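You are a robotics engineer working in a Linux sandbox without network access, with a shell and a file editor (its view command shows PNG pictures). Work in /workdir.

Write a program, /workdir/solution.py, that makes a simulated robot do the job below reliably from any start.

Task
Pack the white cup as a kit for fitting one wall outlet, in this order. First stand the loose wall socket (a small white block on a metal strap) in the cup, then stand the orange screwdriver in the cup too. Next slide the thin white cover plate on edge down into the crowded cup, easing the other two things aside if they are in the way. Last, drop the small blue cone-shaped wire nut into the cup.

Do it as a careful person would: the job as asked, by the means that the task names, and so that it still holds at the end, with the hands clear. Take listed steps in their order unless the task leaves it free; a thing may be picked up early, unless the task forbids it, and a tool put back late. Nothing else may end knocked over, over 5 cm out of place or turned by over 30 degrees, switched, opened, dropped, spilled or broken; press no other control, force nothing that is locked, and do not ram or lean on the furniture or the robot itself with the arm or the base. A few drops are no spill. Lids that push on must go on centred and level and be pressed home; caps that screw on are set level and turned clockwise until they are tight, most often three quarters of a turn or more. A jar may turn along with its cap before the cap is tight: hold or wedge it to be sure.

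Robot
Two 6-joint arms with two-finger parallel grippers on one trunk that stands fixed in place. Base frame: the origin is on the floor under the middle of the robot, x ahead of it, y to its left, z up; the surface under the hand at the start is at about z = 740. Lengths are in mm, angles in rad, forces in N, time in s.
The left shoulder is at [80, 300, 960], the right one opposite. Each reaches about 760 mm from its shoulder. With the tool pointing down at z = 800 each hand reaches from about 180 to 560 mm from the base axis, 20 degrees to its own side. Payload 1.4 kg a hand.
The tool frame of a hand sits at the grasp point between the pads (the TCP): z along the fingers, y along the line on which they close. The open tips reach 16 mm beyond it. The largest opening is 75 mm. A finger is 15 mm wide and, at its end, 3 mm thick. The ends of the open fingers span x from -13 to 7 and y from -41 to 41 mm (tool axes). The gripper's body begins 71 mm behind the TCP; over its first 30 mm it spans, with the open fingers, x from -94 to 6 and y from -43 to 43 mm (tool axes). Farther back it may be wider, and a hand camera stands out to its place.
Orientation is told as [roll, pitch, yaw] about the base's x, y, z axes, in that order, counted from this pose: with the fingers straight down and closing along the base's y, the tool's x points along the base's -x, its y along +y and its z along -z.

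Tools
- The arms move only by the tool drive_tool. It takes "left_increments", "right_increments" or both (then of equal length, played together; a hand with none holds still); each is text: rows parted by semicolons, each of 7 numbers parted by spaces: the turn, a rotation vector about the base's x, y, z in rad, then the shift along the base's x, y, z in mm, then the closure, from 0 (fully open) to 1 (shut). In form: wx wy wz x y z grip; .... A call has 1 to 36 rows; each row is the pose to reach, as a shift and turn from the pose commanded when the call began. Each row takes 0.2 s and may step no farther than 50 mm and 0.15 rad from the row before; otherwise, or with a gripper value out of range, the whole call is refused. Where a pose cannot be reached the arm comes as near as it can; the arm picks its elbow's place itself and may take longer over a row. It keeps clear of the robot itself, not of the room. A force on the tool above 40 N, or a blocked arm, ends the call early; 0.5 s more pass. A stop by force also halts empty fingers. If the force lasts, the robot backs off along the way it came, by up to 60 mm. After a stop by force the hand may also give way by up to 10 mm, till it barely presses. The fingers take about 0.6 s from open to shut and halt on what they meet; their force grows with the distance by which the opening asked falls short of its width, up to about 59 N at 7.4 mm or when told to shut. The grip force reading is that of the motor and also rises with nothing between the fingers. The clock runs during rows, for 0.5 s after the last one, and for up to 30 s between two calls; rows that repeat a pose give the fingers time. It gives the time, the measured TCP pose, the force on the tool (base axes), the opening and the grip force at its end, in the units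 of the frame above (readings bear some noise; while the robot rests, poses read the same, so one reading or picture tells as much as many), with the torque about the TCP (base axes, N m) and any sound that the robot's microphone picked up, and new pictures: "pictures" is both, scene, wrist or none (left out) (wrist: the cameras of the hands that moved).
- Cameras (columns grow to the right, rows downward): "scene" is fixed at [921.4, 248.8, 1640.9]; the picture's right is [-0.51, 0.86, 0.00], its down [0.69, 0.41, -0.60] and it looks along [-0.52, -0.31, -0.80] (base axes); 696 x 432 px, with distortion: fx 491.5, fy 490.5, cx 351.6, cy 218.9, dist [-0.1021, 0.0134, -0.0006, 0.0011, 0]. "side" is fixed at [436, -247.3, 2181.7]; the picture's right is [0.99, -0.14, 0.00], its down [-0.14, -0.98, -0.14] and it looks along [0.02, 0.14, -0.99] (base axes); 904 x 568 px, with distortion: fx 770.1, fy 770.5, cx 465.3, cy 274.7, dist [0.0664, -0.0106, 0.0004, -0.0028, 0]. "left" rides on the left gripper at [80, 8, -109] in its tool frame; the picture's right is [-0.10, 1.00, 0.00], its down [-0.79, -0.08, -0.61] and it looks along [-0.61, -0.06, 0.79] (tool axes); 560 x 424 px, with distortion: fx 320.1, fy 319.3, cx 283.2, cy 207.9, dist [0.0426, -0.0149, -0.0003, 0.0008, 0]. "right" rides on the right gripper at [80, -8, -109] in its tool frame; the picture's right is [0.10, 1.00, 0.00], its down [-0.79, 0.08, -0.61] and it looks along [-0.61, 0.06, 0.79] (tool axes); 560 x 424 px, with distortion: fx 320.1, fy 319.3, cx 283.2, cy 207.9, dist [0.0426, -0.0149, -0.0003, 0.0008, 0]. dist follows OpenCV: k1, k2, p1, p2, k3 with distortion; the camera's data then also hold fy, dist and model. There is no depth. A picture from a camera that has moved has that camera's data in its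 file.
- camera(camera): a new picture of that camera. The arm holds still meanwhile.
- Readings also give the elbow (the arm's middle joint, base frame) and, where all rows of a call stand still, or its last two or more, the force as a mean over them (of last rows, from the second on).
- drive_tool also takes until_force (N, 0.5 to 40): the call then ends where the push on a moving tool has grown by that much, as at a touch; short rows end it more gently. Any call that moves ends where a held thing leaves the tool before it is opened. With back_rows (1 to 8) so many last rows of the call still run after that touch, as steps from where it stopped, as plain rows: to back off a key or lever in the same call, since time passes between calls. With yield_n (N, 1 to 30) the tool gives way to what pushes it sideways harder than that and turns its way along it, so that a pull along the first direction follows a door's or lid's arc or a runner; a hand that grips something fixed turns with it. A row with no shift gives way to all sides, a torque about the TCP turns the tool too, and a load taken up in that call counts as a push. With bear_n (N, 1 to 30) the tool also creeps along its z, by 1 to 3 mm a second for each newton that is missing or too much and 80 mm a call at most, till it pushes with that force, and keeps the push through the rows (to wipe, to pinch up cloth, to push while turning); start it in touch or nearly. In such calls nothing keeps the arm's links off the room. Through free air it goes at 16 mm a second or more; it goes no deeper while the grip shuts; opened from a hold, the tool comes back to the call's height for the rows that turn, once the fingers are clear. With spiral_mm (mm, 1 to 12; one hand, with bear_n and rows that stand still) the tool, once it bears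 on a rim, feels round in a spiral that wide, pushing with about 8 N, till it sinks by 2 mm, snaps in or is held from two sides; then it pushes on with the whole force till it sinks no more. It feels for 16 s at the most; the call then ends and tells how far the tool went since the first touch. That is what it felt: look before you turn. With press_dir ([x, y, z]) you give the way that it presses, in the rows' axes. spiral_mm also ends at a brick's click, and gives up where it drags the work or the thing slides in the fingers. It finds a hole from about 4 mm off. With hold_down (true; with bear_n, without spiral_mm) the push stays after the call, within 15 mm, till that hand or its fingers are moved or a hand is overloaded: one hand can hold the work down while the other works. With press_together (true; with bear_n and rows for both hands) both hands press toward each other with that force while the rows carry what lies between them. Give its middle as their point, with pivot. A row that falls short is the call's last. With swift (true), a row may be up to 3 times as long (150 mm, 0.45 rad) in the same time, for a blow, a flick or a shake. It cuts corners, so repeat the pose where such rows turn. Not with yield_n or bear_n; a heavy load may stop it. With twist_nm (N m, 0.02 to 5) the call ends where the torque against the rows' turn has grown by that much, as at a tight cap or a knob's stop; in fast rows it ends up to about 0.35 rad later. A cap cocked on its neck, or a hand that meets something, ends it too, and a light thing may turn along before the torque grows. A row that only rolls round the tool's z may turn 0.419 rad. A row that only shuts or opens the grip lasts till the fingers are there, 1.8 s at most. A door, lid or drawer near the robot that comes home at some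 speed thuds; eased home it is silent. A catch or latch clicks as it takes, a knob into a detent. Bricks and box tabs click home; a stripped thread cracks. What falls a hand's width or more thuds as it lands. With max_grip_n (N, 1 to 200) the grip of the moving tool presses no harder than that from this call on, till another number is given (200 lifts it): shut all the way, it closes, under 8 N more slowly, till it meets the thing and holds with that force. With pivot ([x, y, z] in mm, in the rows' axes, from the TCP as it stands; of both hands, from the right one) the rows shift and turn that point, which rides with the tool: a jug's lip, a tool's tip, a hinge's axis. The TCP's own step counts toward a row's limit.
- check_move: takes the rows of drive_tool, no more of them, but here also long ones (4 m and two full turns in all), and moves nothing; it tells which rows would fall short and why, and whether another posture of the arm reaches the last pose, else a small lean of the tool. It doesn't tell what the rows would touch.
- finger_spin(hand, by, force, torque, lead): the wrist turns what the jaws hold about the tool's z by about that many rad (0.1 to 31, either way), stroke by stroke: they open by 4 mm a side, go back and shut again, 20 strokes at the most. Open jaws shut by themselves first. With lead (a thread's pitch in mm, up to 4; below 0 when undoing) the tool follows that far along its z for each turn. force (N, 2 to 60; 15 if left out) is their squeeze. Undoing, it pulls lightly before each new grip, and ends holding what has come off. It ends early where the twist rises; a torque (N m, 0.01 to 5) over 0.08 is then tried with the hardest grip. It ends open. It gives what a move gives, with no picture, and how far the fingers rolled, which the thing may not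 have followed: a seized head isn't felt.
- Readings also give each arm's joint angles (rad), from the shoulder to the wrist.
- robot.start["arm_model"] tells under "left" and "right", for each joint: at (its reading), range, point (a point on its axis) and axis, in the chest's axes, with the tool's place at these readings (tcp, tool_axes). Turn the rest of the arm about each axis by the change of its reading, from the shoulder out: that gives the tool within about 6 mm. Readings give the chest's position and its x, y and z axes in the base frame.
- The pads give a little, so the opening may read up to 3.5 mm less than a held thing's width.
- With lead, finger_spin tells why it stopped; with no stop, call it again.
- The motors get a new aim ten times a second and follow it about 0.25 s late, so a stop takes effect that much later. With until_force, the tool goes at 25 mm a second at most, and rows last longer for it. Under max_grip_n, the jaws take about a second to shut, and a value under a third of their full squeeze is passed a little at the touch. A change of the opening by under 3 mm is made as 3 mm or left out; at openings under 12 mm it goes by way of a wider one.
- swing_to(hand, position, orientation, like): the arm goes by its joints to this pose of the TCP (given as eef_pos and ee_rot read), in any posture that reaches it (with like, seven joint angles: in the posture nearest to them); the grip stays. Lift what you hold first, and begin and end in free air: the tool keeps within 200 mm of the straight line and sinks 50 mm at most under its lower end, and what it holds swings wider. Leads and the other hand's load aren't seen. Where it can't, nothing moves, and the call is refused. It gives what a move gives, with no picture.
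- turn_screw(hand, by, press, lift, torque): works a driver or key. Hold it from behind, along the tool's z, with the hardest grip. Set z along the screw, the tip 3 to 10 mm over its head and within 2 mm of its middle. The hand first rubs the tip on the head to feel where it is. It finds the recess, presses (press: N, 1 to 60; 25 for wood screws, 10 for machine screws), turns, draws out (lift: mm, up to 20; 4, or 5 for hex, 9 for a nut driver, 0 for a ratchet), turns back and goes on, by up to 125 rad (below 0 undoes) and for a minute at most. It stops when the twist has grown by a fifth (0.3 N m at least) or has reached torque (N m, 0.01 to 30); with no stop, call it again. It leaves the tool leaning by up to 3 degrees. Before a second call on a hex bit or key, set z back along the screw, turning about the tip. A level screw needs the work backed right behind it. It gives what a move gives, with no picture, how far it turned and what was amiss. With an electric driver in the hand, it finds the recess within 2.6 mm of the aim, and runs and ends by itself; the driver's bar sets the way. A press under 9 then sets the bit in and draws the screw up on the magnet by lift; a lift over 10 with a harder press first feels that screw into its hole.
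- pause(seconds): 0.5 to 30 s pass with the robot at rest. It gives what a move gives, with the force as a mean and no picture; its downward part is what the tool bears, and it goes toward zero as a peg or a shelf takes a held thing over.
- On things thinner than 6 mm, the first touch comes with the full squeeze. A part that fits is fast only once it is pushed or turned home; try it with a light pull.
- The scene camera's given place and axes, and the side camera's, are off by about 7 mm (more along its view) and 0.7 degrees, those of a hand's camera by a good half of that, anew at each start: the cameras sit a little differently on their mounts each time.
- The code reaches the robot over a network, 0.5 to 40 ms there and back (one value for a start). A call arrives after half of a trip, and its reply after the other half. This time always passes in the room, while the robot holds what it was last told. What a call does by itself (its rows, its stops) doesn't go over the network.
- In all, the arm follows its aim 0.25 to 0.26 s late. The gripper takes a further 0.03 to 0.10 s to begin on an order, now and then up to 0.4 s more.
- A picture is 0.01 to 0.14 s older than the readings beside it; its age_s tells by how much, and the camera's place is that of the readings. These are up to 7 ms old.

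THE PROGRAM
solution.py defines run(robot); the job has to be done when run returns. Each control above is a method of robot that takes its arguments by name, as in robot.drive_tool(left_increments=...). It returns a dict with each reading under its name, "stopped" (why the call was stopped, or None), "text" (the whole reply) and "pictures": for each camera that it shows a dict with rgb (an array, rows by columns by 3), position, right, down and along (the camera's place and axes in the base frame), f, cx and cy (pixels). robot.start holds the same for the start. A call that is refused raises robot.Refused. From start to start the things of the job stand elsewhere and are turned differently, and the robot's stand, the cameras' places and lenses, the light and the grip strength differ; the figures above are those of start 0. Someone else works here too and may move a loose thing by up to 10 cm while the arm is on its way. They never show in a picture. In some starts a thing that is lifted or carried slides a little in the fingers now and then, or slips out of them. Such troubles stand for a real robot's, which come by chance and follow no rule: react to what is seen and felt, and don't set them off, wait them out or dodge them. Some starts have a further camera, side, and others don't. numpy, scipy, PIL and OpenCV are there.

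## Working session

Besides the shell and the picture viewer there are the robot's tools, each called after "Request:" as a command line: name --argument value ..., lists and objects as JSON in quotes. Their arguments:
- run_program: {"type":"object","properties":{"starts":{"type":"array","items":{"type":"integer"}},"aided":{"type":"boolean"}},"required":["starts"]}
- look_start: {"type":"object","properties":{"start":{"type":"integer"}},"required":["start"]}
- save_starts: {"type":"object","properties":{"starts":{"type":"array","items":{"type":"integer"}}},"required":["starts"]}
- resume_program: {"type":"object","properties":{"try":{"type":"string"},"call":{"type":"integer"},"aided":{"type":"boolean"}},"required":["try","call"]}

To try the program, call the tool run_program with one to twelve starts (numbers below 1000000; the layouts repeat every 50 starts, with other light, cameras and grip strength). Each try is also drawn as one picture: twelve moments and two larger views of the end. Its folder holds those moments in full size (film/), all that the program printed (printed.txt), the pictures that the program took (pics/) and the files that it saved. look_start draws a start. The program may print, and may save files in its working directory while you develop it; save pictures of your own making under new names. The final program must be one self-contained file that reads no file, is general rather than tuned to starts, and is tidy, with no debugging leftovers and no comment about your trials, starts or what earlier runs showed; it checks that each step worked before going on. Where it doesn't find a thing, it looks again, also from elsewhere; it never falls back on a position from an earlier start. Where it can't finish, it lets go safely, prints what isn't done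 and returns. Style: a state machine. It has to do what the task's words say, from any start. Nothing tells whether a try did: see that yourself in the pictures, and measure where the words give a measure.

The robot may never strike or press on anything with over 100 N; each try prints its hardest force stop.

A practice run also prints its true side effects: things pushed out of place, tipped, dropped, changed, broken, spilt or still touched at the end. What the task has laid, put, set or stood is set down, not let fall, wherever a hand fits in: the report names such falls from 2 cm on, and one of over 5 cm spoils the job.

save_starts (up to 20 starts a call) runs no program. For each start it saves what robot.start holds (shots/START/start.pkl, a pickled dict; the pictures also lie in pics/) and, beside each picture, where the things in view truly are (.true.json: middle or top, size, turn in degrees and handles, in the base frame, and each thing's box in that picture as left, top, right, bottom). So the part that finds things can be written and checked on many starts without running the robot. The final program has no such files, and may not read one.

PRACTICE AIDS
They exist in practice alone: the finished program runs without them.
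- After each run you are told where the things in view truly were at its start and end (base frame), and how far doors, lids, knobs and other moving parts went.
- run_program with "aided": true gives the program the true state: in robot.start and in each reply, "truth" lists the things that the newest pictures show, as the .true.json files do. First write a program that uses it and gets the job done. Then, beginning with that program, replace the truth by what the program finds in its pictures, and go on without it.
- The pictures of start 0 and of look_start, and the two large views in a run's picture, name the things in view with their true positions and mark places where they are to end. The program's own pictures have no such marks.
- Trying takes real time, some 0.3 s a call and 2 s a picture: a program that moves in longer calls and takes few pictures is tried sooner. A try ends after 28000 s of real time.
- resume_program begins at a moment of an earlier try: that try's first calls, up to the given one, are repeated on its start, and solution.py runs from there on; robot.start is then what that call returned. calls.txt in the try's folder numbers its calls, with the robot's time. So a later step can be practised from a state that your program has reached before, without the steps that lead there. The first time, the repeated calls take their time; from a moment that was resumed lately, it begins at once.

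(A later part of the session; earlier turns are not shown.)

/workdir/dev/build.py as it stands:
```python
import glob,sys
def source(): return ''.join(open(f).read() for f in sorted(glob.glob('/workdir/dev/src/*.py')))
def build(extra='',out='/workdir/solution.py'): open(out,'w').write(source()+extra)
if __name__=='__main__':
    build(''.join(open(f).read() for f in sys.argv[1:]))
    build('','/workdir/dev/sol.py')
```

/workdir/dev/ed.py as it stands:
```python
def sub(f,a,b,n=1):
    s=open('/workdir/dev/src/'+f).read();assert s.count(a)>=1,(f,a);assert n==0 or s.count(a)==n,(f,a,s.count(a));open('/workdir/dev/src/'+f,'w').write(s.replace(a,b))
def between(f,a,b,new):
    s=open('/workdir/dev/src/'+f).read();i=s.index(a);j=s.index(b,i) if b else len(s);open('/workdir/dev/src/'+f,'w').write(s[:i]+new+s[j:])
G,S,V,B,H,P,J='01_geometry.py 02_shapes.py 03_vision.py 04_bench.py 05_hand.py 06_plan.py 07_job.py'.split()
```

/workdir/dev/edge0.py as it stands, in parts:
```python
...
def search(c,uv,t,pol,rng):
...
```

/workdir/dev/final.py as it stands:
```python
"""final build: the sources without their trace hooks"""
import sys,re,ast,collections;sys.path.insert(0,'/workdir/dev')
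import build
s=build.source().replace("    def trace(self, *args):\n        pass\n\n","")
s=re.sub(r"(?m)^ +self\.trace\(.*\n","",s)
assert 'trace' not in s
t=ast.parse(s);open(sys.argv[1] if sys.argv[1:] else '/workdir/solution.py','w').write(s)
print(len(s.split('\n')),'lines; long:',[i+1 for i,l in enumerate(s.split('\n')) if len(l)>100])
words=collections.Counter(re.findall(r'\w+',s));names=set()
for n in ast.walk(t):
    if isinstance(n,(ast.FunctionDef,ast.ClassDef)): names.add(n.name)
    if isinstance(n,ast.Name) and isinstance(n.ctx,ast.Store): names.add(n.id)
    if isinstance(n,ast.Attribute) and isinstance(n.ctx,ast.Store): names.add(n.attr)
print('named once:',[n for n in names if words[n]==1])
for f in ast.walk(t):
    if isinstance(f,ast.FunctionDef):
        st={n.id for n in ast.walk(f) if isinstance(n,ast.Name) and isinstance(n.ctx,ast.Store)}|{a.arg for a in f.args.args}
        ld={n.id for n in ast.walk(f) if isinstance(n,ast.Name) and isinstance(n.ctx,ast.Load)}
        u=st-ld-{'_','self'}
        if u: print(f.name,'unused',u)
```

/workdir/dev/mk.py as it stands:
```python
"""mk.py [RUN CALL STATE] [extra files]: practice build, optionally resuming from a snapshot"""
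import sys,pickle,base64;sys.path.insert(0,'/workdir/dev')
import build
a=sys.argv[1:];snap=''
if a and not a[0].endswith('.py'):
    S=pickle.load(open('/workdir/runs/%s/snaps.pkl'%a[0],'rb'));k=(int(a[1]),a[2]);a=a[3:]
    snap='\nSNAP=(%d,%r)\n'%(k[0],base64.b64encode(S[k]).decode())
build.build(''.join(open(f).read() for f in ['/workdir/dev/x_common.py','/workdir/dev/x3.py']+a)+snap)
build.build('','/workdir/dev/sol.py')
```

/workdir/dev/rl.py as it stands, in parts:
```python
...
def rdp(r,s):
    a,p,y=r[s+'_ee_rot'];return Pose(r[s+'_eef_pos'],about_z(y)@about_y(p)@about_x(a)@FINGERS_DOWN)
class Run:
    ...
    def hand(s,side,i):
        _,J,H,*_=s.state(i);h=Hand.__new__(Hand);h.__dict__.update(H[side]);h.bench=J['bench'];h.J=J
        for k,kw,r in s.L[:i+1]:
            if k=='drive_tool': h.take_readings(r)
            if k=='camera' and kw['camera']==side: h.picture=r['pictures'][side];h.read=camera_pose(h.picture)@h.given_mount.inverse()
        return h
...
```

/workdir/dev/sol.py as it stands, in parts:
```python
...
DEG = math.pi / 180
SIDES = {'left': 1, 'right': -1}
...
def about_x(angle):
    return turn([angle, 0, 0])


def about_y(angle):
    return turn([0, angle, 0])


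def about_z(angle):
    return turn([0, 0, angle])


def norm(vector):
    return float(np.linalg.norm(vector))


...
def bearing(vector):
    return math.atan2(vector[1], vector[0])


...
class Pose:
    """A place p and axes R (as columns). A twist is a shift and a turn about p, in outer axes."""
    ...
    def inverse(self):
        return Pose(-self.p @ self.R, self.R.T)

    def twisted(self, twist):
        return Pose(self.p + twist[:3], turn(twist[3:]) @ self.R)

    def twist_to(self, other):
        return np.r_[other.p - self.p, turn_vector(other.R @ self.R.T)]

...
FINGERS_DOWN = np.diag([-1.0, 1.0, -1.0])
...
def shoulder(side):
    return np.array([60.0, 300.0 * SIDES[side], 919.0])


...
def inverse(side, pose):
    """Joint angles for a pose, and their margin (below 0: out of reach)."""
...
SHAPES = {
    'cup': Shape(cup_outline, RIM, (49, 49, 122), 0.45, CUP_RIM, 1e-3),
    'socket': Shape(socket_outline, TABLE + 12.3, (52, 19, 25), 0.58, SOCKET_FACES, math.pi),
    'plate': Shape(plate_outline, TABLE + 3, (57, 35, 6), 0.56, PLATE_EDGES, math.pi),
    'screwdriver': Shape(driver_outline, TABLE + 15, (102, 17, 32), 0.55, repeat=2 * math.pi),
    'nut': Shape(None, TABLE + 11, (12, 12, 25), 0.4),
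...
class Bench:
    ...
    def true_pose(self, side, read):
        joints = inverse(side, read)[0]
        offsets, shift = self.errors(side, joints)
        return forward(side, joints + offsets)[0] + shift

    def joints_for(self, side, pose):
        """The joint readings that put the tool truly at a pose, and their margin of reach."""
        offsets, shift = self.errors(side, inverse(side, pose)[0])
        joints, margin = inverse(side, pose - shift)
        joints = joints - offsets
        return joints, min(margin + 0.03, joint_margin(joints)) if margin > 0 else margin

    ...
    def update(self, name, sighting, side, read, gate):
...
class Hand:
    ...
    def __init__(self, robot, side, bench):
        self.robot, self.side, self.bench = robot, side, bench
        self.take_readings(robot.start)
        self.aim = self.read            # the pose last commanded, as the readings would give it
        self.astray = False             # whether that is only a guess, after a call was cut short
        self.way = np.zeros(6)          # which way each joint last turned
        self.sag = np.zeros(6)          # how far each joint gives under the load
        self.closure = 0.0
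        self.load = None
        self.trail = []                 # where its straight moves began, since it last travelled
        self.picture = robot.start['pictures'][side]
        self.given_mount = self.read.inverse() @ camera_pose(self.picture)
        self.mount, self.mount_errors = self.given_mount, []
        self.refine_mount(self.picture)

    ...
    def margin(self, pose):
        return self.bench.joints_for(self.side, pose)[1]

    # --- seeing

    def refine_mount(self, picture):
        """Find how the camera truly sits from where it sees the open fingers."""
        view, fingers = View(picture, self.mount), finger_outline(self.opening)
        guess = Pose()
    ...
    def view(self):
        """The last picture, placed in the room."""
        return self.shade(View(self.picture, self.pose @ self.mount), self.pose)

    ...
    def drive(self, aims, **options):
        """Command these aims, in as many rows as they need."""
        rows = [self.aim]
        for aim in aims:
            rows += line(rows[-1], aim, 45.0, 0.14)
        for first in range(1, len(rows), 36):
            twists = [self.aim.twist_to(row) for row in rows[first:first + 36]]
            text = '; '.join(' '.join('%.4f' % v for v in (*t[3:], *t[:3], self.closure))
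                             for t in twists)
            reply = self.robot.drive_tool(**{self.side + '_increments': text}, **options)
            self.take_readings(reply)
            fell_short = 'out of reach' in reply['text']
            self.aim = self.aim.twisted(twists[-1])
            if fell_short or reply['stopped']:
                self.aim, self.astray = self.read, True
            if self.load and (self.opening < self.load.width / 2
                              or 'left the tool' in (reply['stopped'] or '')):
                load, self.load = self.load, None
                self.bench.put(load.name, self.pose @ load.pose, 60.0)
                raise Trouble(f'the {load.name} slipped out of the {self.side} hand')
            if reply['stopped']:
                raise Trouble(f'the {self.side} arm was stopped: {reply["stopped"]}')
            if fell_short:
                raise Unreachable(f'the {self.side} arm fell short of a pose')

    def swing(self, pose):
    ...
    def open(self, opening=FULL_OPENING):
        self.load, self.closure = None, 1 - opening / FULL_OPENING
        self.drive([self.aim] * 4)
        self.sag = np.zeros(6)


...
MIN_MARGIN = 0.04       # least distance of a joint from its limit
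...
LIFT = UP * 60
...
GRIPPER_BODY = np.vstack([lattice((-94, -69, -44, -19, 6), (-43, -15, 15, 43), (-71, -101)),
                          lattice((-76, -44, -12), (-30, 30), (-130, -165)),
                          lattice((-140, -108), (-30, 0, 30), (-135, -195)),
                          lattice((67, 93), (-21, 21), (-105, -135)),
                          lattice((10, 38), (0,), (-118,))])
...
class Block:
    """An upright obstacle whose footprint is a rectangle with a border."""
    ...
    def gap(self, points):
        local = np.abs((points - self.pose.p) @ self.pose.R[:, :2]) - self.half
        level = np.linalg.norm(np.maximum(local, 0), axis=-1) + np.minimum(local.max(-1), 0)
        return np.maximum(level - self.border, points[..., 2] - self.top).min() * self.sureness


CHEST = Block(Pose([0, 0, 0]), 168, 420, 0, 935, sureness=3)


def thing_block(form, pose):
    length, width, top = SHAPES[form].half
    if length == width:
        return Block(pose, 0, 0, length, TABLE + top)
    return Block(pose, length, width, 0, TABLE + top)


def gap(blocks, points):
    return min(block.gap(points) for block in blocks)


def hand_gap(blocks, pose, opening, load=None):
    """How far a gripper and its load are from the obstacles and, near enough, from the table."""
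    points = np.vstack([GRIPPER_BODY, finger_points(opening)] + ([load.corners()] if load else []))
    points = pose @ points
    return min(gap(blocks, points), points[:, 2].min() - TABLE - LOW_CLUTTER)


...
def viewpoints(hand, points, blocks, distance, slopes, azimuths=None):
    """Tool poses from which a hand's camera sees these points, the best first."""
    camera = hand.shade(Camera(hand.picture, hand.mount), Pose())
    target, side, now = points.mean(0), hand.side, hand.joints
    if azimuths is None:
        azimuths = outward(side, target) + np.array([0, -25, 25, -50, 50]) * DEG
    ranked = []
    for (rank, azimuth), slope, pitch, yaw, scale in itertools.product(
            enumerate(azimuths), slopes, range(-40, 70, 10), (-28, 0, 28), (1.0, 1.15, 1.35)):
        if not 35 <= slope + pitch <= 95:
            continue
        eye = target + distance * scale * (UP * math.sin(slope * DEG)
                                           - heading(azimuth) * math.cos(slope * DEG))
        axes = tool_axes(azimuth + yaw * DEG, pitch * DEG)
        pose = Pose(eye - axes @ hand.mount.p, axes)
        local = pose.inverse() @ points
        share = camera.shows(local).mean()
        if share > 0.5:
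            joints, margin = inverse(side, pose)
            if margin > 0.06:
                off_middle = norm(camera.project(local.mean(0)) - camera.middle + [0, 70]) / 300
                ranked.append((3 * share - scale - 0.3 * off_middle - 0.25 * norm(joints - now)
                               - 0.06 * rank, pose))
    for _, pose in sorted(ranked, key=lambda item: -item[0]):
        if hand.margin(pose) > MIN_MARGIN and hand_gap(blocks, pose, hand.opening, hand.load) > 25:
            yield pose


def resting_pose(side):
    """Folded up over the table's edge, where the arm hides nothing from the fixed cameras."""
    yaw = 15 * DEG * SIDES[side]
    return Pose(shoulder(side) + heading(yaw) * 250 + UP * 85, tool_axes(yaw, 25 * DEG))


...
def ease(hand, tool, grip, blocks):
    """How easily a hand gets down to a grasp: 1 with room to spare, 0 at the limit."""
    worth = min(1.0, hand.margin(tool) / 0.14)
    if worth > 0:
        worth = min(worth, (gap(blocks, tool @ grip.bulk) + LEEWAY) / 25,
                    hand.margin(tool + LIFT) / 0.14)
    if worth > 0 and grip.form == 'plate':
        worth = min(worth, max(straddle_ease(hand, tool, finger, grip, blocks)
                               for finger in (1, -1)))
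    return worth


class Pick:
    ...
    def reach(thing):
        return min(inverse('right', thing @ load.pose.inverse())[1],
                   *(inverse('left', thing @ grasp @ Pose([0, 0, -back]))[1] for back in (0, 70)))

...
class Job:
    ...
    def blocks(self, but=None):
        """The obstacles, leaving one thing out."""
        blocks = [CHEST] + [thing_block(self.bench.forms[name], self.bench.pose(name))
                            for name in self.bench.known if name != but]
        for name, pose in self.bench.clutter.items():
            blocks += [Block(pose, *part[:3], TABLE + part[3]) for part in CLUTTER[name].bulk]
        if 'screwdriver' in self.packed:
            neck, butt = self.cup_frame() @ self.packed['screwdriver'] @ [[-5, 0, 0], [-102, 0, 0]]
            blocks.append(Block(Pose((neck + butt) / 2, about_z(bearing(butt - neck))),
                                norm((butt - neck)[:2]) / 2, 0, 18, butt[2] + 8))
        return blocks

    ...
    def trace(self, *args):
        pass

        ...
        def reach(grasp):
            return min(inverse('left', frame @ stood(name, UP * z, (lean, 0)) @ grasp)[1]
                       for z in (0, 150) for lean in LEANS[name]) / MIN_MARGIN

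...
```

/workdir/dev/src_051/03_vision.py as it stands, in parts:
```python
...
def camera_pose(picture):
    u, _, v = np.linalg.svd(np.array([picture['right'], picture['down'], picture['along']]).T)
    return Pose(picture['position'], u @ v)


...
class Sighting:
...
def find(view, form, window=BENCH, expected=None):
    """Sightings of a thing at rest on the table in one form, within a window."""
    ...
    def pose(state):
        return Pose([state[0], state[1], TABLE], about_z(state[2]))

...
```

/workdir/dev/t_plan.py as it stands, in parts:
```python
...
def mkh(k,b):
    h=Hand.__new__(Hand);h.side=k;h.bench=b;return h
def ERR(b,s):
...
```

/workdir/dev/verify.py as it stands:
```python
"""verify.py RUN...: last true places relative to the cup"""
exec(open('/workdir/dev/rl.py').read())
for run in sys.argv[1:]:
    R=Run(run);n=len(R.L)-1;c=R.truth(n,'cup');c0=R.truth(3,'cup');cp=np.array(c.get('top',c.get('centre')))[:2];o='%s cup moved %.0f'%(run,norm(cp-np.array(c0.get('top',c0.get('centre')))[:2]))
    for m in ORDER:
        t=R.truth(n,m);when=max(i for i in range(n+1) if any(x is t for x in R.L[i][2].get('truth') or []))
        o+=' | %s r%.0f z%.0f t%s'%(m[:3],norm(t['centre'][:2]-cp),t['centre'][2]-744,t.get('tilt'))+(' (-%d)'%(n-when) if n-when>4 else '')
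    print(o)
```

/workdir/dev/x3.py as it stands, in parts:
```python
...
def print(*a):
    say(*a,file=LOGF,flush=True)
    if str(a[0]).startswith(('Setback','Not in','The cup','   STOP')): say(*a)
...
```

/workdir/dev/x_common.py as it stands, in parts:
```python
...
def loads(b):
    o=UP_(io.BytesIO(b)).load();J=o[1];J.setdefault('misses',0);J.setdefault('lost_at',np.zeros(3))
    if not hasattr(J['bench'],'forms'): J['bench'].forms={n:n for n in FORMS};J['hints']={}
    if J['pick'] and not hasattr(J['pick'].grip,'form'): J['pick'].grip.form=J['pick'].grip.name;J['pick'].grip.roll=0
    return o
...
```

```bash
cd /workdir && grep -n -B8 -A8 -m1 "fell short" runs/055_start5613/trace.txt; cat > /tmp/s.py <<'E'
exec(open('/workdir/dev/fric.py').read().split("if __name__")[0])
n=sys.argv[1]
L=pickle.load(open('/workdir/runs/'+n+'/log.pkl','rb'))
aim=rdp(L[0][2],'left');c=0
for i,(k,kw,r) in enumerate(L[1:],1):
    if k=='swing_to' and kw['hand']=='left':
        a,p,y=kw['orientation'];aim=Pose(kw['position'],about_z(y)@about_y(p)@about_x(a)@FINGERS_DOWN)
    if k=='drive_tool' and 'left_increments' in kw:
        rows=[np.array(x.split(),float) for x in kw['left_increments'].split(';')]
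        P=[aim.twisted(np.r_[v[3:6],v[:3]]) for v in rows];aim=P[-1]
        if 'out of reach' in r['text']:
            print(i,r['text'][:900])
            for p in P: print('   ',p.p,inverse('left',p)[0]/DEG)
            print('  got',np.array(r['left_joint angles'])/DEG);c+=1
            if c==2: break
        if r['stopped'] or 'out of reach' in r['text']: aim=rdp(r,'left')
E
python3 /tmp/s.py 055_start5613
```

```text
49-      #73 h14 foot [ -5 -22  15] mid [  7  18 108] cup err [1.4 3.1]  | scr [  9  15 104] t95 h[ 12  37 156] b81 | soc [23 -1 52] t87
50-      #74 h-1 foot [ -6 -27   3] mid [ 8 18 94] cup err [1.4 3.1]  | scr [10 15 90] t95 h[ 14  40 141] b81 | soc [23 -1 52] t87
51-      #75 down foot [ -6 -27   4] mid [ 8 18 94] cup err [1.4 3.1]  | scr [10 14 90] t95 h[ 14  40 141] b81 | soc [23 -1 52] t87
52- 78   171s inspect screwdriver
53-      #80 see cup 0.64/0.93  pre [-0.2  0.5  0.3] err [1.2 2.7]
54-      #80 see cup 0.65/0.93  pre [-0.2  0.   0.2] err [1.2 2.8]
55-      #80 inspect 0.75/0.47 mid [11. 16. 91.] lean [ 6. 28.] cup err [1.5 2.6]  | scr [10 15 88] t97 h[ 15  42 138] b79 | soc [23 -1 52] t87
56- 80   175s locate plate
57:Setback: the left arm fell short of a pose
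58- 81   178s recover plate
59- 83   180s locate plate
60-Setback: the left arm fell short of a pose
61- 84   182s recover plate
62- 86   185s locate plate
63-Setback: the left arm fell short of a pose
64- 87   187s recover plate
65- 89   190s locate plate
81 clock: 177.5
left_eef_pos: [247.8, 292.4, 881.7]
left_ee_rot: [-0.002, -0.207, 0.196]
left_ft_force: [3.5, 0.3, 1.5]
left_moment: [0.01, -0.08, -0.05]
left_opening: 75.0
left_finger_force: 0.1
left_joint angles: [0.028, -0.29, 0.0, 2.452, 0.775, 1.614, 0.218]
left_elbow: [5.1, 301.9, 1213.1]
left hand out of reach, approached as far as the arm can: row 6 (row 6: the arm would meet the robot's body; short by 18.0 mm and 0.052 rad)
right_eef_pos: [300.9, -364.5, 1005.0]
right_ee_rot: [0.002, -0.466, -0.293]
right_ft_force: [1.4, 1.0, 0.5]
right_moment: [0.0, -0.03, 0.1]
right_opening: 74.5
right_finger_force: 0.0
right_joint angles: [-0.258, -0.346, 0.0, 2.033, 0.988, 1.585, 0.033]
right_elbow: [-7.0, -282.0, 1207.9]
left joints allow a turn about the tool's z of: [0.0, -1.92]
chest position: [0.1, -0.1, 960.0]
chest axes: [[1.0, 0.0, 0.0], [0.0, 1.0, 0.0], [0.0, 0.0, 1.0]]
    [386.44 323.86 898.2 ] [ -3.8   -4.2  131.33  19.61  88.3    3.6 ]
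    [355.65 314.63 892.16] [ -2.59  -7.   133.51  25.15  88.09   5.62]
    [324.19 306.69 887.19] [ -1.39  -9.8  135.69  30.69  87.88   7.64]
    [292.26 300.08 883.33] [ -0.18 -12.59 137.87  36.22  87.68   9.65]
    [260.1  294.81 880.6 ] [  1.04 -15.39 140.06  41.75  87.48  11.67]
    [227.92 290.89 879.  ] [  2.25 -18.19 142.25  47.28  87.28  13.69]
    [227.92 290.89 879.  ] [  2.25 -18.19 142.25  47.28  87.28  13.69]
  got [  1.6  -16.62   0.   140.49  44.4   92.48  12.49]
84 clock: 182.4
left_eef_pos: [240.2, 297.8, 892.5]
left_ee_rot: [0.0, -0.187, 0.209]
left_ft_force: [1.8, 0.6, 0.9]
left_moment: [-0.01, 0.05, -0.05]
left_opening: 75.0
left_finger_force: 0.1
left_joint angles: [-0.003, -0.316, 0.0, 2.426, 0.85, 1.609, 0.202]
left_elbow: [-2.0, 299.9, 1211.1]
left hand out of reach, approached as far as the arm can: row 7 (row 7: the arm would meet the robot's body; short by 18.0 mm and 0.035 rad)
right_eef_pos: [300.7, -364.5, 1004.9]
right_ee_rot: [0.002, -0.466, -0.295]
right_ft_force: [2.2, 0.1, 1.9]
right_moment: [-0.04, 0.02, 0.07]
right_opening: 74.5
right_finger_force: 0.0
right_joint angles: [-0.258, -0.346, 0.0, 2.033, 0.988, 1.585, 0.033]
right_elbow: [-7.0, -282.0, 1207.9]
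left joints allow a turn about the tool's z of: [0.0, -1.92]
chest position: [0.1, -0.1, 960.0]
chest axes: [[1.0, 0.0, 0.0], [0.0, 1.0, 0.0], [0.0, 0.0, 1.0]]
    [296.72 349.9  984.42] [-11.71 -17.37 118.45  57.04  89.01   2.66]
    [289.54 338.19 965.68] [ -9.38 -17.5  122.42  55.34  88.72   4.5 ]
    [280.67 327.   947.31] [ -7.06 -17.64 126.39  53.64  88.44   6.33]
    [270.16 316.51 929.39] [ -4.73 -17.77 130.35  51.95  88.15   8.18]
    [258.06 306.88 911.97] [ -2.4  -17.91 134.32  50.27  87.86  10.02]
    [244.46 298.27 895.14] [ -0.08 -18.05 138.29  48.58  87.57  11.86]
    [229.45 290.83 878.97] [  2.25 -18.2  142.26  46.91  87.28  13.69]
    [229.45 290.83 878.97] [  2.25 -18.2  142.26  46.91  87.28  13.69]
  got [ -0.17 -18.11   0.   139.    48.7   92.19  11.57]
```

```bash
cd /workdir && cat > /tmp/u.py <<'E'
exec(open('/workdir/dev/fric.py').read().split("if __name__")[0])
import re
ok=[]
for d in sorted(glob.glob('/workdir/runs/0[2345]*_start*')):
    if not os.path.exists(d+'/log.pkl'): continue
    try: L=pickle.load(open(d+'/log.pkl','rb'))
    except Exception: continue
    c=0
    for i,(k,kw,r) in enumerate(L[1:],1):
        if k!='drive_tool': continue
        for s in SIDES:
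            if s+'_increments' in kw:
                t=rdp(r,s);P=t@GRIPPER_BODY;sh=np.array([80,300*SIDES[s],960]);dd=np.linalg.norm(P-sh,axis=1).min()
                m=re.search(r'out of reach.*',r['text'])
                if m:
                    c+=1
                    if c<3: print(os.path.basename(d),i,s,t.p,'d %.0f'%dd,'elbow %.0f'%(r[s+'_joint angles'][3]/DEG),m.group(0)[48:170])
                else: ok.append((dd,r[s+'_joint angles'][3]/DEG,os.path.basename(d),i))
ok.sort();print([(round(a),round(b),c) for a,b,c,d in ok[:14]])
E
python3 /tmp/u.py; head -16 runs/054_start6090/calls.txt | tr '\n' ';'; ls runs/054_start6090/pics | grep png | head -14 | tr '\n' ' '
```

```text
023_start22 84 left [540.5  64.2 901. ] d 365 elbow 117 row 11 (row 11: the arm would meet the other arm; short by 7.0 mm and 0.052 rad)
023_start22 85 left [540.5  64.1 901. ] d 365 elbow 117 row 1 (row 1: the arm would meet the other arm; short by 13.0 mm and 0.105 rad)
023_start4 99 left [451.7 121.5 896.7] d 264 elbow 144 row 2 (row 2: the arm would meet the other arm; short by 8.0 mm and 0.0 rad)
023_start4 119 right [247.9 -12.7 768.1] d 232 elbow 112 row 1 (row 1: the arm would meet the robot's body; short by 6.0 mm and 0.017 rad)
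031_start31 143 left [381.4 428.6 771.4] d 218 elbow 144 row 2 (row 2: the arm would meet the robot's body; short by 15.0 mm and 0.035 rad)
031_start31 144 left [381.4 428.6 771.3] d 218 elbow 144 row 1 (row 1: the arm would meet the robot's body; short by 8.0 mm and 0.0 rad)
055_start5613 81 left [247.8 292.4 881.7] d 54 elbow 140 row 6 (row 6: the arm would meet the robot's body; short by 18.0 mm and 0.052 rad)
055_start5613 84 left [240.2 297.8 892.5] d 51 elbow 139 row 7 (row 7: the arm would meet the robot's body; short by 18.0 mm and 0.035 rad)
[(51, 140, '035_start1013'), (57, 141, '048_start4047'), (76, 135, '038_start3029'), (76, 135, '038_start3029'), (77, 136, '038_start3029'), (78, 135, '038_start3029'), (87, 132, '031_start39'), (87, 135, '031_start31'), (89, 149, '028_start28'), (92, 144, '028_start17'), (96, 136, '025_start4'), (96, 134, '031_start34'), (99, 142, '038_start3032'), (104, 136, '038_start3011')]
1 3.7 s drive_tool;2 7.3 s drive_tool;3 7.3 s camera;4 8.9 s camera;5 15.4 s drive_tool;6 15.4 s camera;7 18.8 s drive_tool;8 18.8 s camera;9 21.9 s drive_tool;10 24.4 s drive_tool;11 24.4 s camera;12 29.6 s drive_tool;13 34.5 s drive_tool;14 34.5 s camera;15 37.5 s drive_tool;16 37.5 s camera;000_left.png 000_right.png 000_scene.png 000_side.png 004_scene.png 005_side.png 008_left.png 010_right.png 014_left.png 018_left.png 021_left.png 024_scene.png 025_side.png 029_left.png 
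```

```bash
cd /workdir && python3 - <<'E'
import cv2,numpy as np,json
d='runs/054_start6090/pics/'
ims=[cv2.resize(cv2.imread(d+n+'.png'),(420,300)) for n in('004_scene','014_left','018_left','021_left','024_scene','029_left')]
cv2.imwrite('/tmp/v.png',np.vstack([np.hstack(ims[:3]),np.hstack(ims[3:])]))
for n in('014_left','018_left','021_left','029_left'): j=json.load(open(d+n+'.json'));print(n,j['position'],j['along'])
E
head -16 runs/055_start6090/trace.txt
```

```text
014_left [442.7, 282.4, 933.9] [0.5052, -0.4863, -0.713]
018_left [487.3, 289.2, 908.2] [0.8822, -0.0765, -0.4648]
021_left [466.6, 288.4, 932.0] [0.7272, 0.3173, -0.6086]
029_left [420.1, 296.2, 907.1] [0.5941, -0.5504, -0.5866]
  0     0s begin socket
  0     0s survey socket
  4     7s find_cup socket
      #6 see cup 0.82/0.86  pre [ -1.   10.9 -25.4] err [4.5 0.1]
      #8 see cup 0.72/1.00  pre [-5.5  6.4  7.9] err [3.  0.6]
  8    19s locate socket
      #11 see socket 0.51/1.00  pre [ 5.2 -4.  -2.1] err [-1.5 -1.1]
      #11 see nut 0.60/1.00  pre [ 0.1 -1.6  0. ] err [-5.9  1.9]
 11    25s choose socket
      #11 choose 0.93 ('left', array([5., 0., 8.]), 110) [450.7 190.  752.3]
 11    25s approach socket
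      #13 see socket 0.66/1.00  pre [ 3.3 -2.7 -3.8] err [-0.3 -2.1]
 13    27s grasp socket
      #15 see socket 0.74/1.00  pre [ 1.7 -1.2 -1.2] err [ 0.  -2.5]
      #17 at grasp off [ 0.7 -0.7 -1.2] z 0.9 [-1.7, -0.2, 1.2]
      #18 gripped 32.4 33.3
```

View /tmp/v.png

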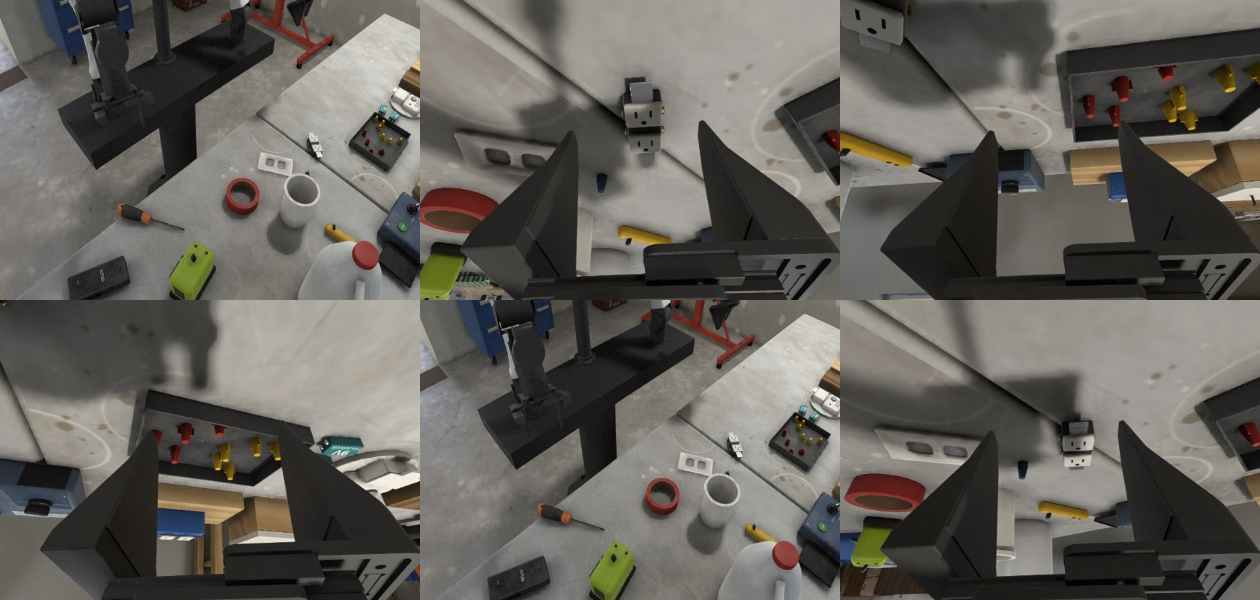

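```bash
cd /workdir && cat > /tmp/w.py <<'E'
exec(open('/workdir/dev/rl.py').read())
import json
R=Run('055_start6090');h=R.hand('left',11);J=h.J;b=h.bench
d='runs/054_start6090/pics/014_left'
p=dict(h.picture);j=json.load(open(d+'.json'));p.update({k:j[k] for k in('position','right','down','along')});p['rgb']=cv2.imread(d+'.png')[:,:,::-1].copy()
for pic in (h.picture,p):
    h.picture=pic;h.read=camera_pose(pic)@h.given_mount.inverse()
    e=b.pose('socket');w=np.array([e.p[:2]-140,e.p[:2]+140])
    print('expected',e.p,bearing(e.R[:,0])/DEG,'proof',SHAPES['socket'].proof)
    for s in find(h.view(),'socket',w,e): print('   %.2f'%s.score,s.pose.p,bearing(s.pose.R[:,0])/DEG)
E
python3 /tmp/w.py; grep -n "^def find(" -A48 dev/src/03_vision.py
```

```text
expected [554.5 184.  752.3] 141.26339296043793 proof 0.58
   0.39 [466.9 103.8 768. ] 109.32090472595516
   0.30 [460.3 178.8 755.9] 83.55357834084576
   0.42 [641.7 282.7 760.4] 88.74367096828983
   0.25 [453.5 134.5 742.1] 65.83579044794864
   0.51 [555.6 183.4 750.7] 141.25051782320878
   0.51 [555.5 183.4 750.7] 141.24600392777168
expected [554.5 184.  752.3] 141.26339296043793 proof 0.58
   0.35 [468.  103.9 766.6] 107.66583340099223
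   0.58 [648.5 282.3 756. ] 85.04085352696565
   0.27 [461.4 169.9 743.3] 84.22637301992539
   0.46 [472.9  23.3 724.1] 31.120901258129834
   0.47 [556.  184.1 750.5] 141.39017623637721
   0.47 [556.  184.1 750.5] 141.3077007718881
337:def find(view, form, window=BENCH, expected=None):
338-    """Sightings of a thing at rest on the table in one form, within a window."""
339-    shape = SHAPES[form]
340-    if form in NUT_BODIES:
341-        sightings = nut_sightings(view, form, window)
342-    else:
343-        guesser = (driver_guesses if form == 'screwdriver'
344-                   else dark_guesses if shape.pattern is None else pattern_guesses)
345-        sightings = [home_in(view, shape, guess, 8) for guess in guesser(view, shape, window)]
346-        if expected:
347-            sightings += [home_in(view, shape, expected, 18),
348-                          home_in(view, shape, swivel(view, shape.outline, expected, 56), 6)]
349-    for seen in sightings:
350-        seen.form = form
351-        if form not in FORMS:
352-            seen.covariance *= FALLEN_DOUBT
353-    return [seen for seen in sightings if seen.share > 0.45]
354-
355-
356-def aloft(name):
357-    """A thing's outline for when it may be seen against any background."""
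358-    def outline(eye):
359-        rows = plate_silhouette(eye) if name == 'plate' else SHAPES[name].outline(eye)
360-        rows[rows[:, 7] == LIGHT, 6] *= 0.3
361-        return rows
362-    return outline
363-
364-
365-def find_in_fingers(view, name, guess, aside):
366-    """Fit a thing that the fingers are coming to, in the tool's axes."""
367-    poses = [guess.turned_about(guess @ [(guess.inverse().p)[0], 0, 0],
368-                                about_y(tip * DEG) @ about_z(swing * DEG))
369-             for tip in range(-28, 29, 4) for swing in (0, -4, 4)]
370-    steps = np.arange(-16, 17, 2)
371-    shifts = lattice(steps, steps[abs(steps) <= aside], steps)
372-    return fit(view, aloft(name), best_match(view, aloft(name), poses, shifts, 2, 10),
373-               (4, 2, 4, 2, 6, 2))
374-
375-
376-def find_held(view, name, tool, held):
377-    """Fit a held thing that is seen from the side: as it was gripped, unless it has slid."""
378-    sightings = []
379-    for swing, slip in ((6, 8), (39, 22)):
380-        poses = [tool @ held.turned_about(np.zeros(3), about_y(tip * DEG))
381-                 for tip in range(-swing, swing + 1, 3)]
382-        steps = np.arange(-slip, slip + 1, 2)
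383-        guess = best_match(view, aloft(name), poses, lattice(steps, (0,), steps), play=12)
384-        sightings.append(fit(view, aloft(name), guess, (4, 1.5, 4, 1, 2.5, 1.5), (3, 2, 2)))
385-    gripped, slid = sightings
```

```bash
cd /workdir && python3 - <<'E'
exec(open('dev/ed.py').read())
sub(H,'''        self.trail = []                 # where its straight moves began, since it last travelled
''','''        self.trail = []                 # where its straight moves began, since it last travelled
        self.missed = []                # the goals of the moves in which it fell short
''')
sub(H,'''        return self.bench.joints_for(self.side, pose)[1]
''','''        return self.bench.joints_for(self.side, pose)[1]

    def balks_at(self, pose):
        """Whether the arm has fallen short more than once on its way to about this pose."""
        twists = [pose.twist_to(goal) for goal in self.missed]
        return sum(norm(twist[:3]) < 35 and norm(twist[3:]) < 0.3 for twist in twists) > 1
''')
sub(H,'''            if fell_short:
                raise''','''            if fell_short:
                self.missed.append(self.bench.true_pose(self.side, aims[-1]))
                raise''')
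sub(P,'''        if hand.margin(pose) > MIN_MARGIN and hand_gap(blocks, pose, hand.opening, hand.load) > 25:
            yield pose''','''        if (hand.margin(pose) > MIN_MARGIN and not hand.balks_at(pose)
                and hand_gap(blocks, pose, hand.opening, hand.load) > 25):
            yield pose''')
sub(P,'''                               for finger in (1, -1)))
    return worth
''','''                               for finger in (1, -1)))
    return worth / 10 if hand.balks_at(tool) or hand.balks_at(tool + LIFT) else worth
''')
sub(P,'''sureness=3)
''','''sureness=3)
SHOULDERS = [Block(Pose(shoulder(side) + [20, 0, 0]), 0, 0, 55, 1010, sureness=2) for side in SIDES]
''')
sub(J,'''        blocks = [CHEST] + [thing_block(self.bench.forms[name], self.bench.pose(name))
                            for name in self.bench.known if name != but]
''','''        blocks = [CHEST, *SHOULDERS] + [thing_block(self.bench.forms[name], self.bench.pose(name))
                                        for name in self.bench.known if name != but]
''')
s=open('dev/x_common.py').read()
s=s.replace("J.setdefault('misses',0);","[h.setdefault('missed',[]) for h in o[2].values()];J.setdefault('misses',0);")
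open('dev/x_common.py','w').write(s)
s=open('dev/t_plan.py').read().replace("h.bench=b;return h","h.bench=b;h.missed=[];return h");open('dev/t_plan.py','w').write(s)
E
python3 dev/mk.py; python3 dev/t_plan.py $(seq 0 49) > /tmp/plan_after2.txt; diff /tmp/plan_after.txt /tmp/plan_after2.txt
cat > /tmp/x.py <<'E'
exec(open('/workdir/dev/fric.py').read().split("if __name__")[0])
# gap to the shoulder blocks at every pose reached in earlier logs, by state
import re,collections
low=collections.defaultdict(list)
for d in sorted(glob.glob('/workdir/runs/0[345]*_start*')):
    if not os.path.exists(d+'/log.pkl') or os.path.basename(d)[:3]<'033' or not os.path.exists(d+'/trace.txt'): continue
    L=pickle.load(open(d+'/log.pkl','rb'))
    st=[(int(m.group(1)),m.group(2)) for m in re.finditer(r'^ *(\d+) +\d+s (\w+) (\w+)',open(d+'/trace.txt').read(),re.M)]
    for i,(k,kw,r) in enumerate(L[1:],1):
        if k=='drive_tool':
            for s in SIDES:
                if s+'_increments' in kw:
                    g=gap(SHOULDERS,rdp(r,s)@GRIPPER_BODY);x=[x for x in st if x[0]<i]
                    if g<45 and x: low[x[-1][1]].append((round(g),os.path.basename(d)))
for k,v in low.items(): print(k,len(v),sorted(set(v))[:7])
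print(gap(SHOULDERS,resting_pose('left')@GRIPPER_BODY))
E
python3 /tmp/x.py
```

```text
10c10
<  8 cup 591,68 side -1 | soc 1.31 l | scr 1.27 r | pla 1.36 l | nut 1.40 l
---
>  8 cup 591,68 side -1 | soc 1.29 l | scr 1.27 r | pla 1.36 l | nut 1.40 l
26c26
< 24 cup 647,60 side +1 | soc 0.97 l ->547,220 | scr 1.27 r | pla 0.99 l ->447,40 | nut 1.40 l
---
> 24 cup 647,60 side +1 | soc 0.97 l ->547,220 | scr 1.27 r | pla 0.98 l ->447,40 | nut 1.40 l
locate 21 [(-17, '035_start1013'), (-17, '055_start5613'), (-16, '055_start5613'), (-15, '055_start5613'), (-14, '055_start5613'), (-9, '048_start4047')]
survey 3 [(41, '038_start3029'), (42, '038_start3029')]
99.7176385939265
```

```bash
cd /workdir && echo "SHOULDERS=[]" > dev/x_nosh.py && cat dev/mk.py && python3 dev/mk.py 055_start5613 80 locate dev/x_nosh.py && grep -n "SHOULDERS" solution.py
```

```text
"""mk.py [RUN CALL STATE] [extra files]: practice build, optionally resuming from a snapshot"""
import sys,pickle,base64;sys.path.insert(0,'/workdir/dev')
import build
a=sys.argv[1:];snap=''
if a and not a[0].endswith('.py'):
    S=pickle.load(open('/workdir/runs/%s/snaps.pkl'%a[0],'rb'));k=(int(a[1]),a[2]);a=a[3:]
    snap='\nSNAP=(%d,%r)\n'%(k[0],base64.b64encode(S[k]).decode())
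build.build(''.join(open(f).read() for f in ['/workdir/dev/x_common.py','/workdir/dev/x3.py']+a)+snap)
build.build('','/workdir/dev/sol.py')
1203:SHOULDERS = [Block(Pose(shoulder(side) + [20, 0, 0]), 0, 0, 55, 1010, sureness=2) for side in SIDES]
1528:        blocks = [CHEST, *SHOULDERS] + [thing_block(self.bench.forms[name], self.bench.pose(name))
2270:SHOULDERS=[]
```

Request:
resume_program --try "055_start5613" --call 80 --aided true

```text
start 5613: the program ran to its end; ended at 344 s after 102 calls; force stops 0; side effects: none; picture: runs/056_start5613/film.png
truly, at the start (base frame, mm): unfitted wall receptacle middle [391.0, 567.0, 752.0], turned 35.0 degrees; wash cup top [476.0, 349.0, 744.0], turned 10.0 degrees; cross screwdriver middle [321.0, -116.0, 755.0], turned 82.0 degrees; outlet cover plate middle [331.0, 221.0, 743.0], turned -38.0 degrees; wire nut middle [441.0, 256.0, 752.0], turned -122.0 degrees; pendulum lock middle [489.0, -340.0, 787.0], turned to -0.0 degrees (shut 0.0, open 44.0); laser level switch middle [524.0, -339.0, 841.0], turned to -0.0 degrees (shut 0.0, open 44.0); laser level middle [530.0, -350.0, 787.0], turned -75.0 degrees; stud finder middle [370.0, -530.0, 756.0], turned 70.0 degrees; electrical box middle [530.0, -530.0, 775.0], turned -40.0 degrees; stud finder switch middle [355.0, -570.0, 778.0], turned to -0.0 degrees (shut 0.0, open 44.0); flagging tape middle [410.0, 67.0, 755.0], turned -90.0 degrees; brush cup middle [476.0, 349.0, 795.0], turned 10.0 degrees; nine-volt battery middle [600.0, 600.0, 748.0], turned -77.0 degrees; water jug middle [805.0, -159.0, 869.0], turned -60.0 degrees; water jug cap middle [800.0, -150.0, 993.0], turned -60.0 degrees
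truly, at the end (base frame, mm): unfitted wall receptacle middle [506.0, 355.0, 796.0], turned -76.0 degrees; wash cup top [484.0, 350.0, 744.0], turned 15.0 degrees; cross screwdriver middle [492.0, 367.0, 833.0], turned -83.0 degrees; outlet cover plate middle [476.0, 349.0, 801.0], turned -82.0 degrees; wire nut middle [463.0, 348.0, 758.0], turned 163.0 degrees; laser level switch middle [524.0, -339.0, 841.0], turned to -0.0 degrees (shut 0.0, open 44.0); brush cup middle [484.0, 350.0, 795.0], turned 15.0 degrees; pendulum lock middle [489.0, -340.0, 787.0], turned to -0.0 degrees (shut 0.0, open 44.0); stud finder middle [370.0, -530.0, 756.0], turned 70.0 degrees; stud finder switch middle [355.0, -570.0, 778.0], turned to -0.0 degrees (shut 0.0, open 44.0); laser level middle [530.0, -350.0, 787.0], turned -75.0 degrees; electrical box middle [530.0, -530.0, 775.0], turned -40.0 degrees; wire nut middle [604.0, 424.0, 755.0], turned -97.0 degrees; flagging tape middle [410.0, 67.0, 755.0], turned -90.0 degrees; wire nut middle [632.0, 392.0, 755.0], turned -87.0 degrees; wire nut middle [604.0, 519.0, 755.0], turned -180.0 degrees
truly, parts that move: pendulum lock turns from 0 (shut) to 44 (open) degrees: -0 at the start, -0 to -0 on the way, -0 at the end; laser level switch turns from 0 (shut) to 44 (open) degrees: -0 at the start, -0 to -0 on the way, -0 at the end; stud finder switch turns from 0 (shut) to 44 (open) degrees: -0 at the start, -0 to -0 on the way, -0 at the end; battery cover turns from 0 (shut) to 110 (open) degrees: -0 at the start, -0 to -0 on the way, -0 at the end; voltage pen switch turns from 0 (shut) to 44 (open) degrees: -0 at the start, -0 to -0 on the way, -0 at the end
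Setback: the left arm fell short of a pose
Setback: the left arm fell short of a pose
The cup is packed.
```

```bash
cd /workdir && grep -A22 "slide_plate" runs/055_start5826/trace.txt | cut -c1-230; python3 dev/verify.py $(ls runs | grep -E '^0(3[578]|4[18]|5[05])') 2>/dev/null | grep -oE "^[^ ]+|pla r[0-9]+ z[0-9]+" | paste - - | awk '{z=substr($4,2)+0; if(z>58) print}'
```

```text
146   282s slide_plate plate
      #156 h119 foot [ -9   3 117] mid [ -9  -7 173] cup err [ 1.6 -2.5]  | pla [-10 -11 174] t91 | scr [ 9 15 88] t102 h[ 16  41 138] b74 | soc [21 -3 52] t87
      #157 h103 foot [-11   1  97] mid [-10  -9 153] cup err [ 1.6 -2.5]  | pla [-12 -11 154] t90 | scr [ 9 15 88] t102 h[ 16  41 138] b74 | soc [21 -3 52] t87
      #158 h75 foot [-10   1  71] mid [ -9   1 128] cup err [ 1.6 -2.5]  | pla [-11  -3 130] t89 | scr [ 9 15 88] t101 h[ 17  40 138] b73 | soc [21 -3 52] t87
      #159 h48 foot [-9  1 46] mid [ -9   1 103] cup err [ 1.1 -1.6]  | pla [-11  -1 104] t90 | scr [ 9 15 88] t102 h[ 16  41 138] b74 | soc [21 -2 52] t87
      #160 h25 foot [-7  1 24] mid [-8  1 81] cup err [ 1.1 -1.6]  | pla [-11   0  82] t90 | scr [11 14 88] t102 h[ 17  40 138] b79 | soc [21 -3 52] t87
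      #161 h3 foot [-3  0  5] mid [-5  0 62] cup err [-0.2 -1.2]  | pla [-8  0 63] t91 | scr [11 15 89] t97 h[ 13  41 138] b87 | soc [21 -3 52] t87
      #162 down foot [-2  0  6] mid [-5  0 63] cup err [-0.2 -1.2]  | pla [-8 -1 63] t91 | scr [11 15 89] t97 h[ 13  41 138] b87 | soc [21 -3 52] t87
165   306s inspect plate
      #167 see cup 0.62/0.93  pre [-1.5 -2.   0.2] err [-0.8 -3.6]
      #167 see cup 0.62/0.93  pre [-1.3  0.6  0.2] err [-0.8 -3.6]
      #167 inspect 0.38/0.27 mid [-1. -1. 57.] lean [ 6. -2.] cup err [ 1.1 -3.6]  | pla [-8 -1 62] t91 | scr [11 15 89] t97 h[ 13  41 138] b87 | soc [22 -4 52] t86
167   309s locate nut
      #169 see nut 0.62/1.00  pre [0.9 3.7 0. ] err [-1.5 -2. ]
169   313s choose nut
      #169 choose 1.40 ('left', array([9., 0., 8.]), 125) None
169   313s approach nut
      #171 see nut 0.81/1.00  pre [5.9 0.4 0. ] err [ 0.2 -0.9]
      #171 MISS cup 40 ['0.44 cup', '0.44 cup']
171   317s grasp nut
      #173 see nut 0.84/1.00  pre [ 4.8 -1.   0. ] err [ 0.9 -0.6]
      #177 at grasp off [-0.6 -0.  -1.9] z 1.9 [-2.6, 0.4, 6.1]
      #178 gripped 13.6 16.9
055_start5826	pla r8 z62
```

```bash
cd /workdir && python3 dev/mk.py && python3 dev/final.py && cp solution.py dev/final_057.py && rm -rf dev/src_057 && cp -r dev/src dev/src_057 && diff dev/final_051.py solution.py | grep -c '^[<>]'
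```

```text
2129 lines; long: []
named once: ['__add__', '__sub__', '__matmul__']
plate_outline unused {'eye'}
socket_outline unused {'eye'}
17
```

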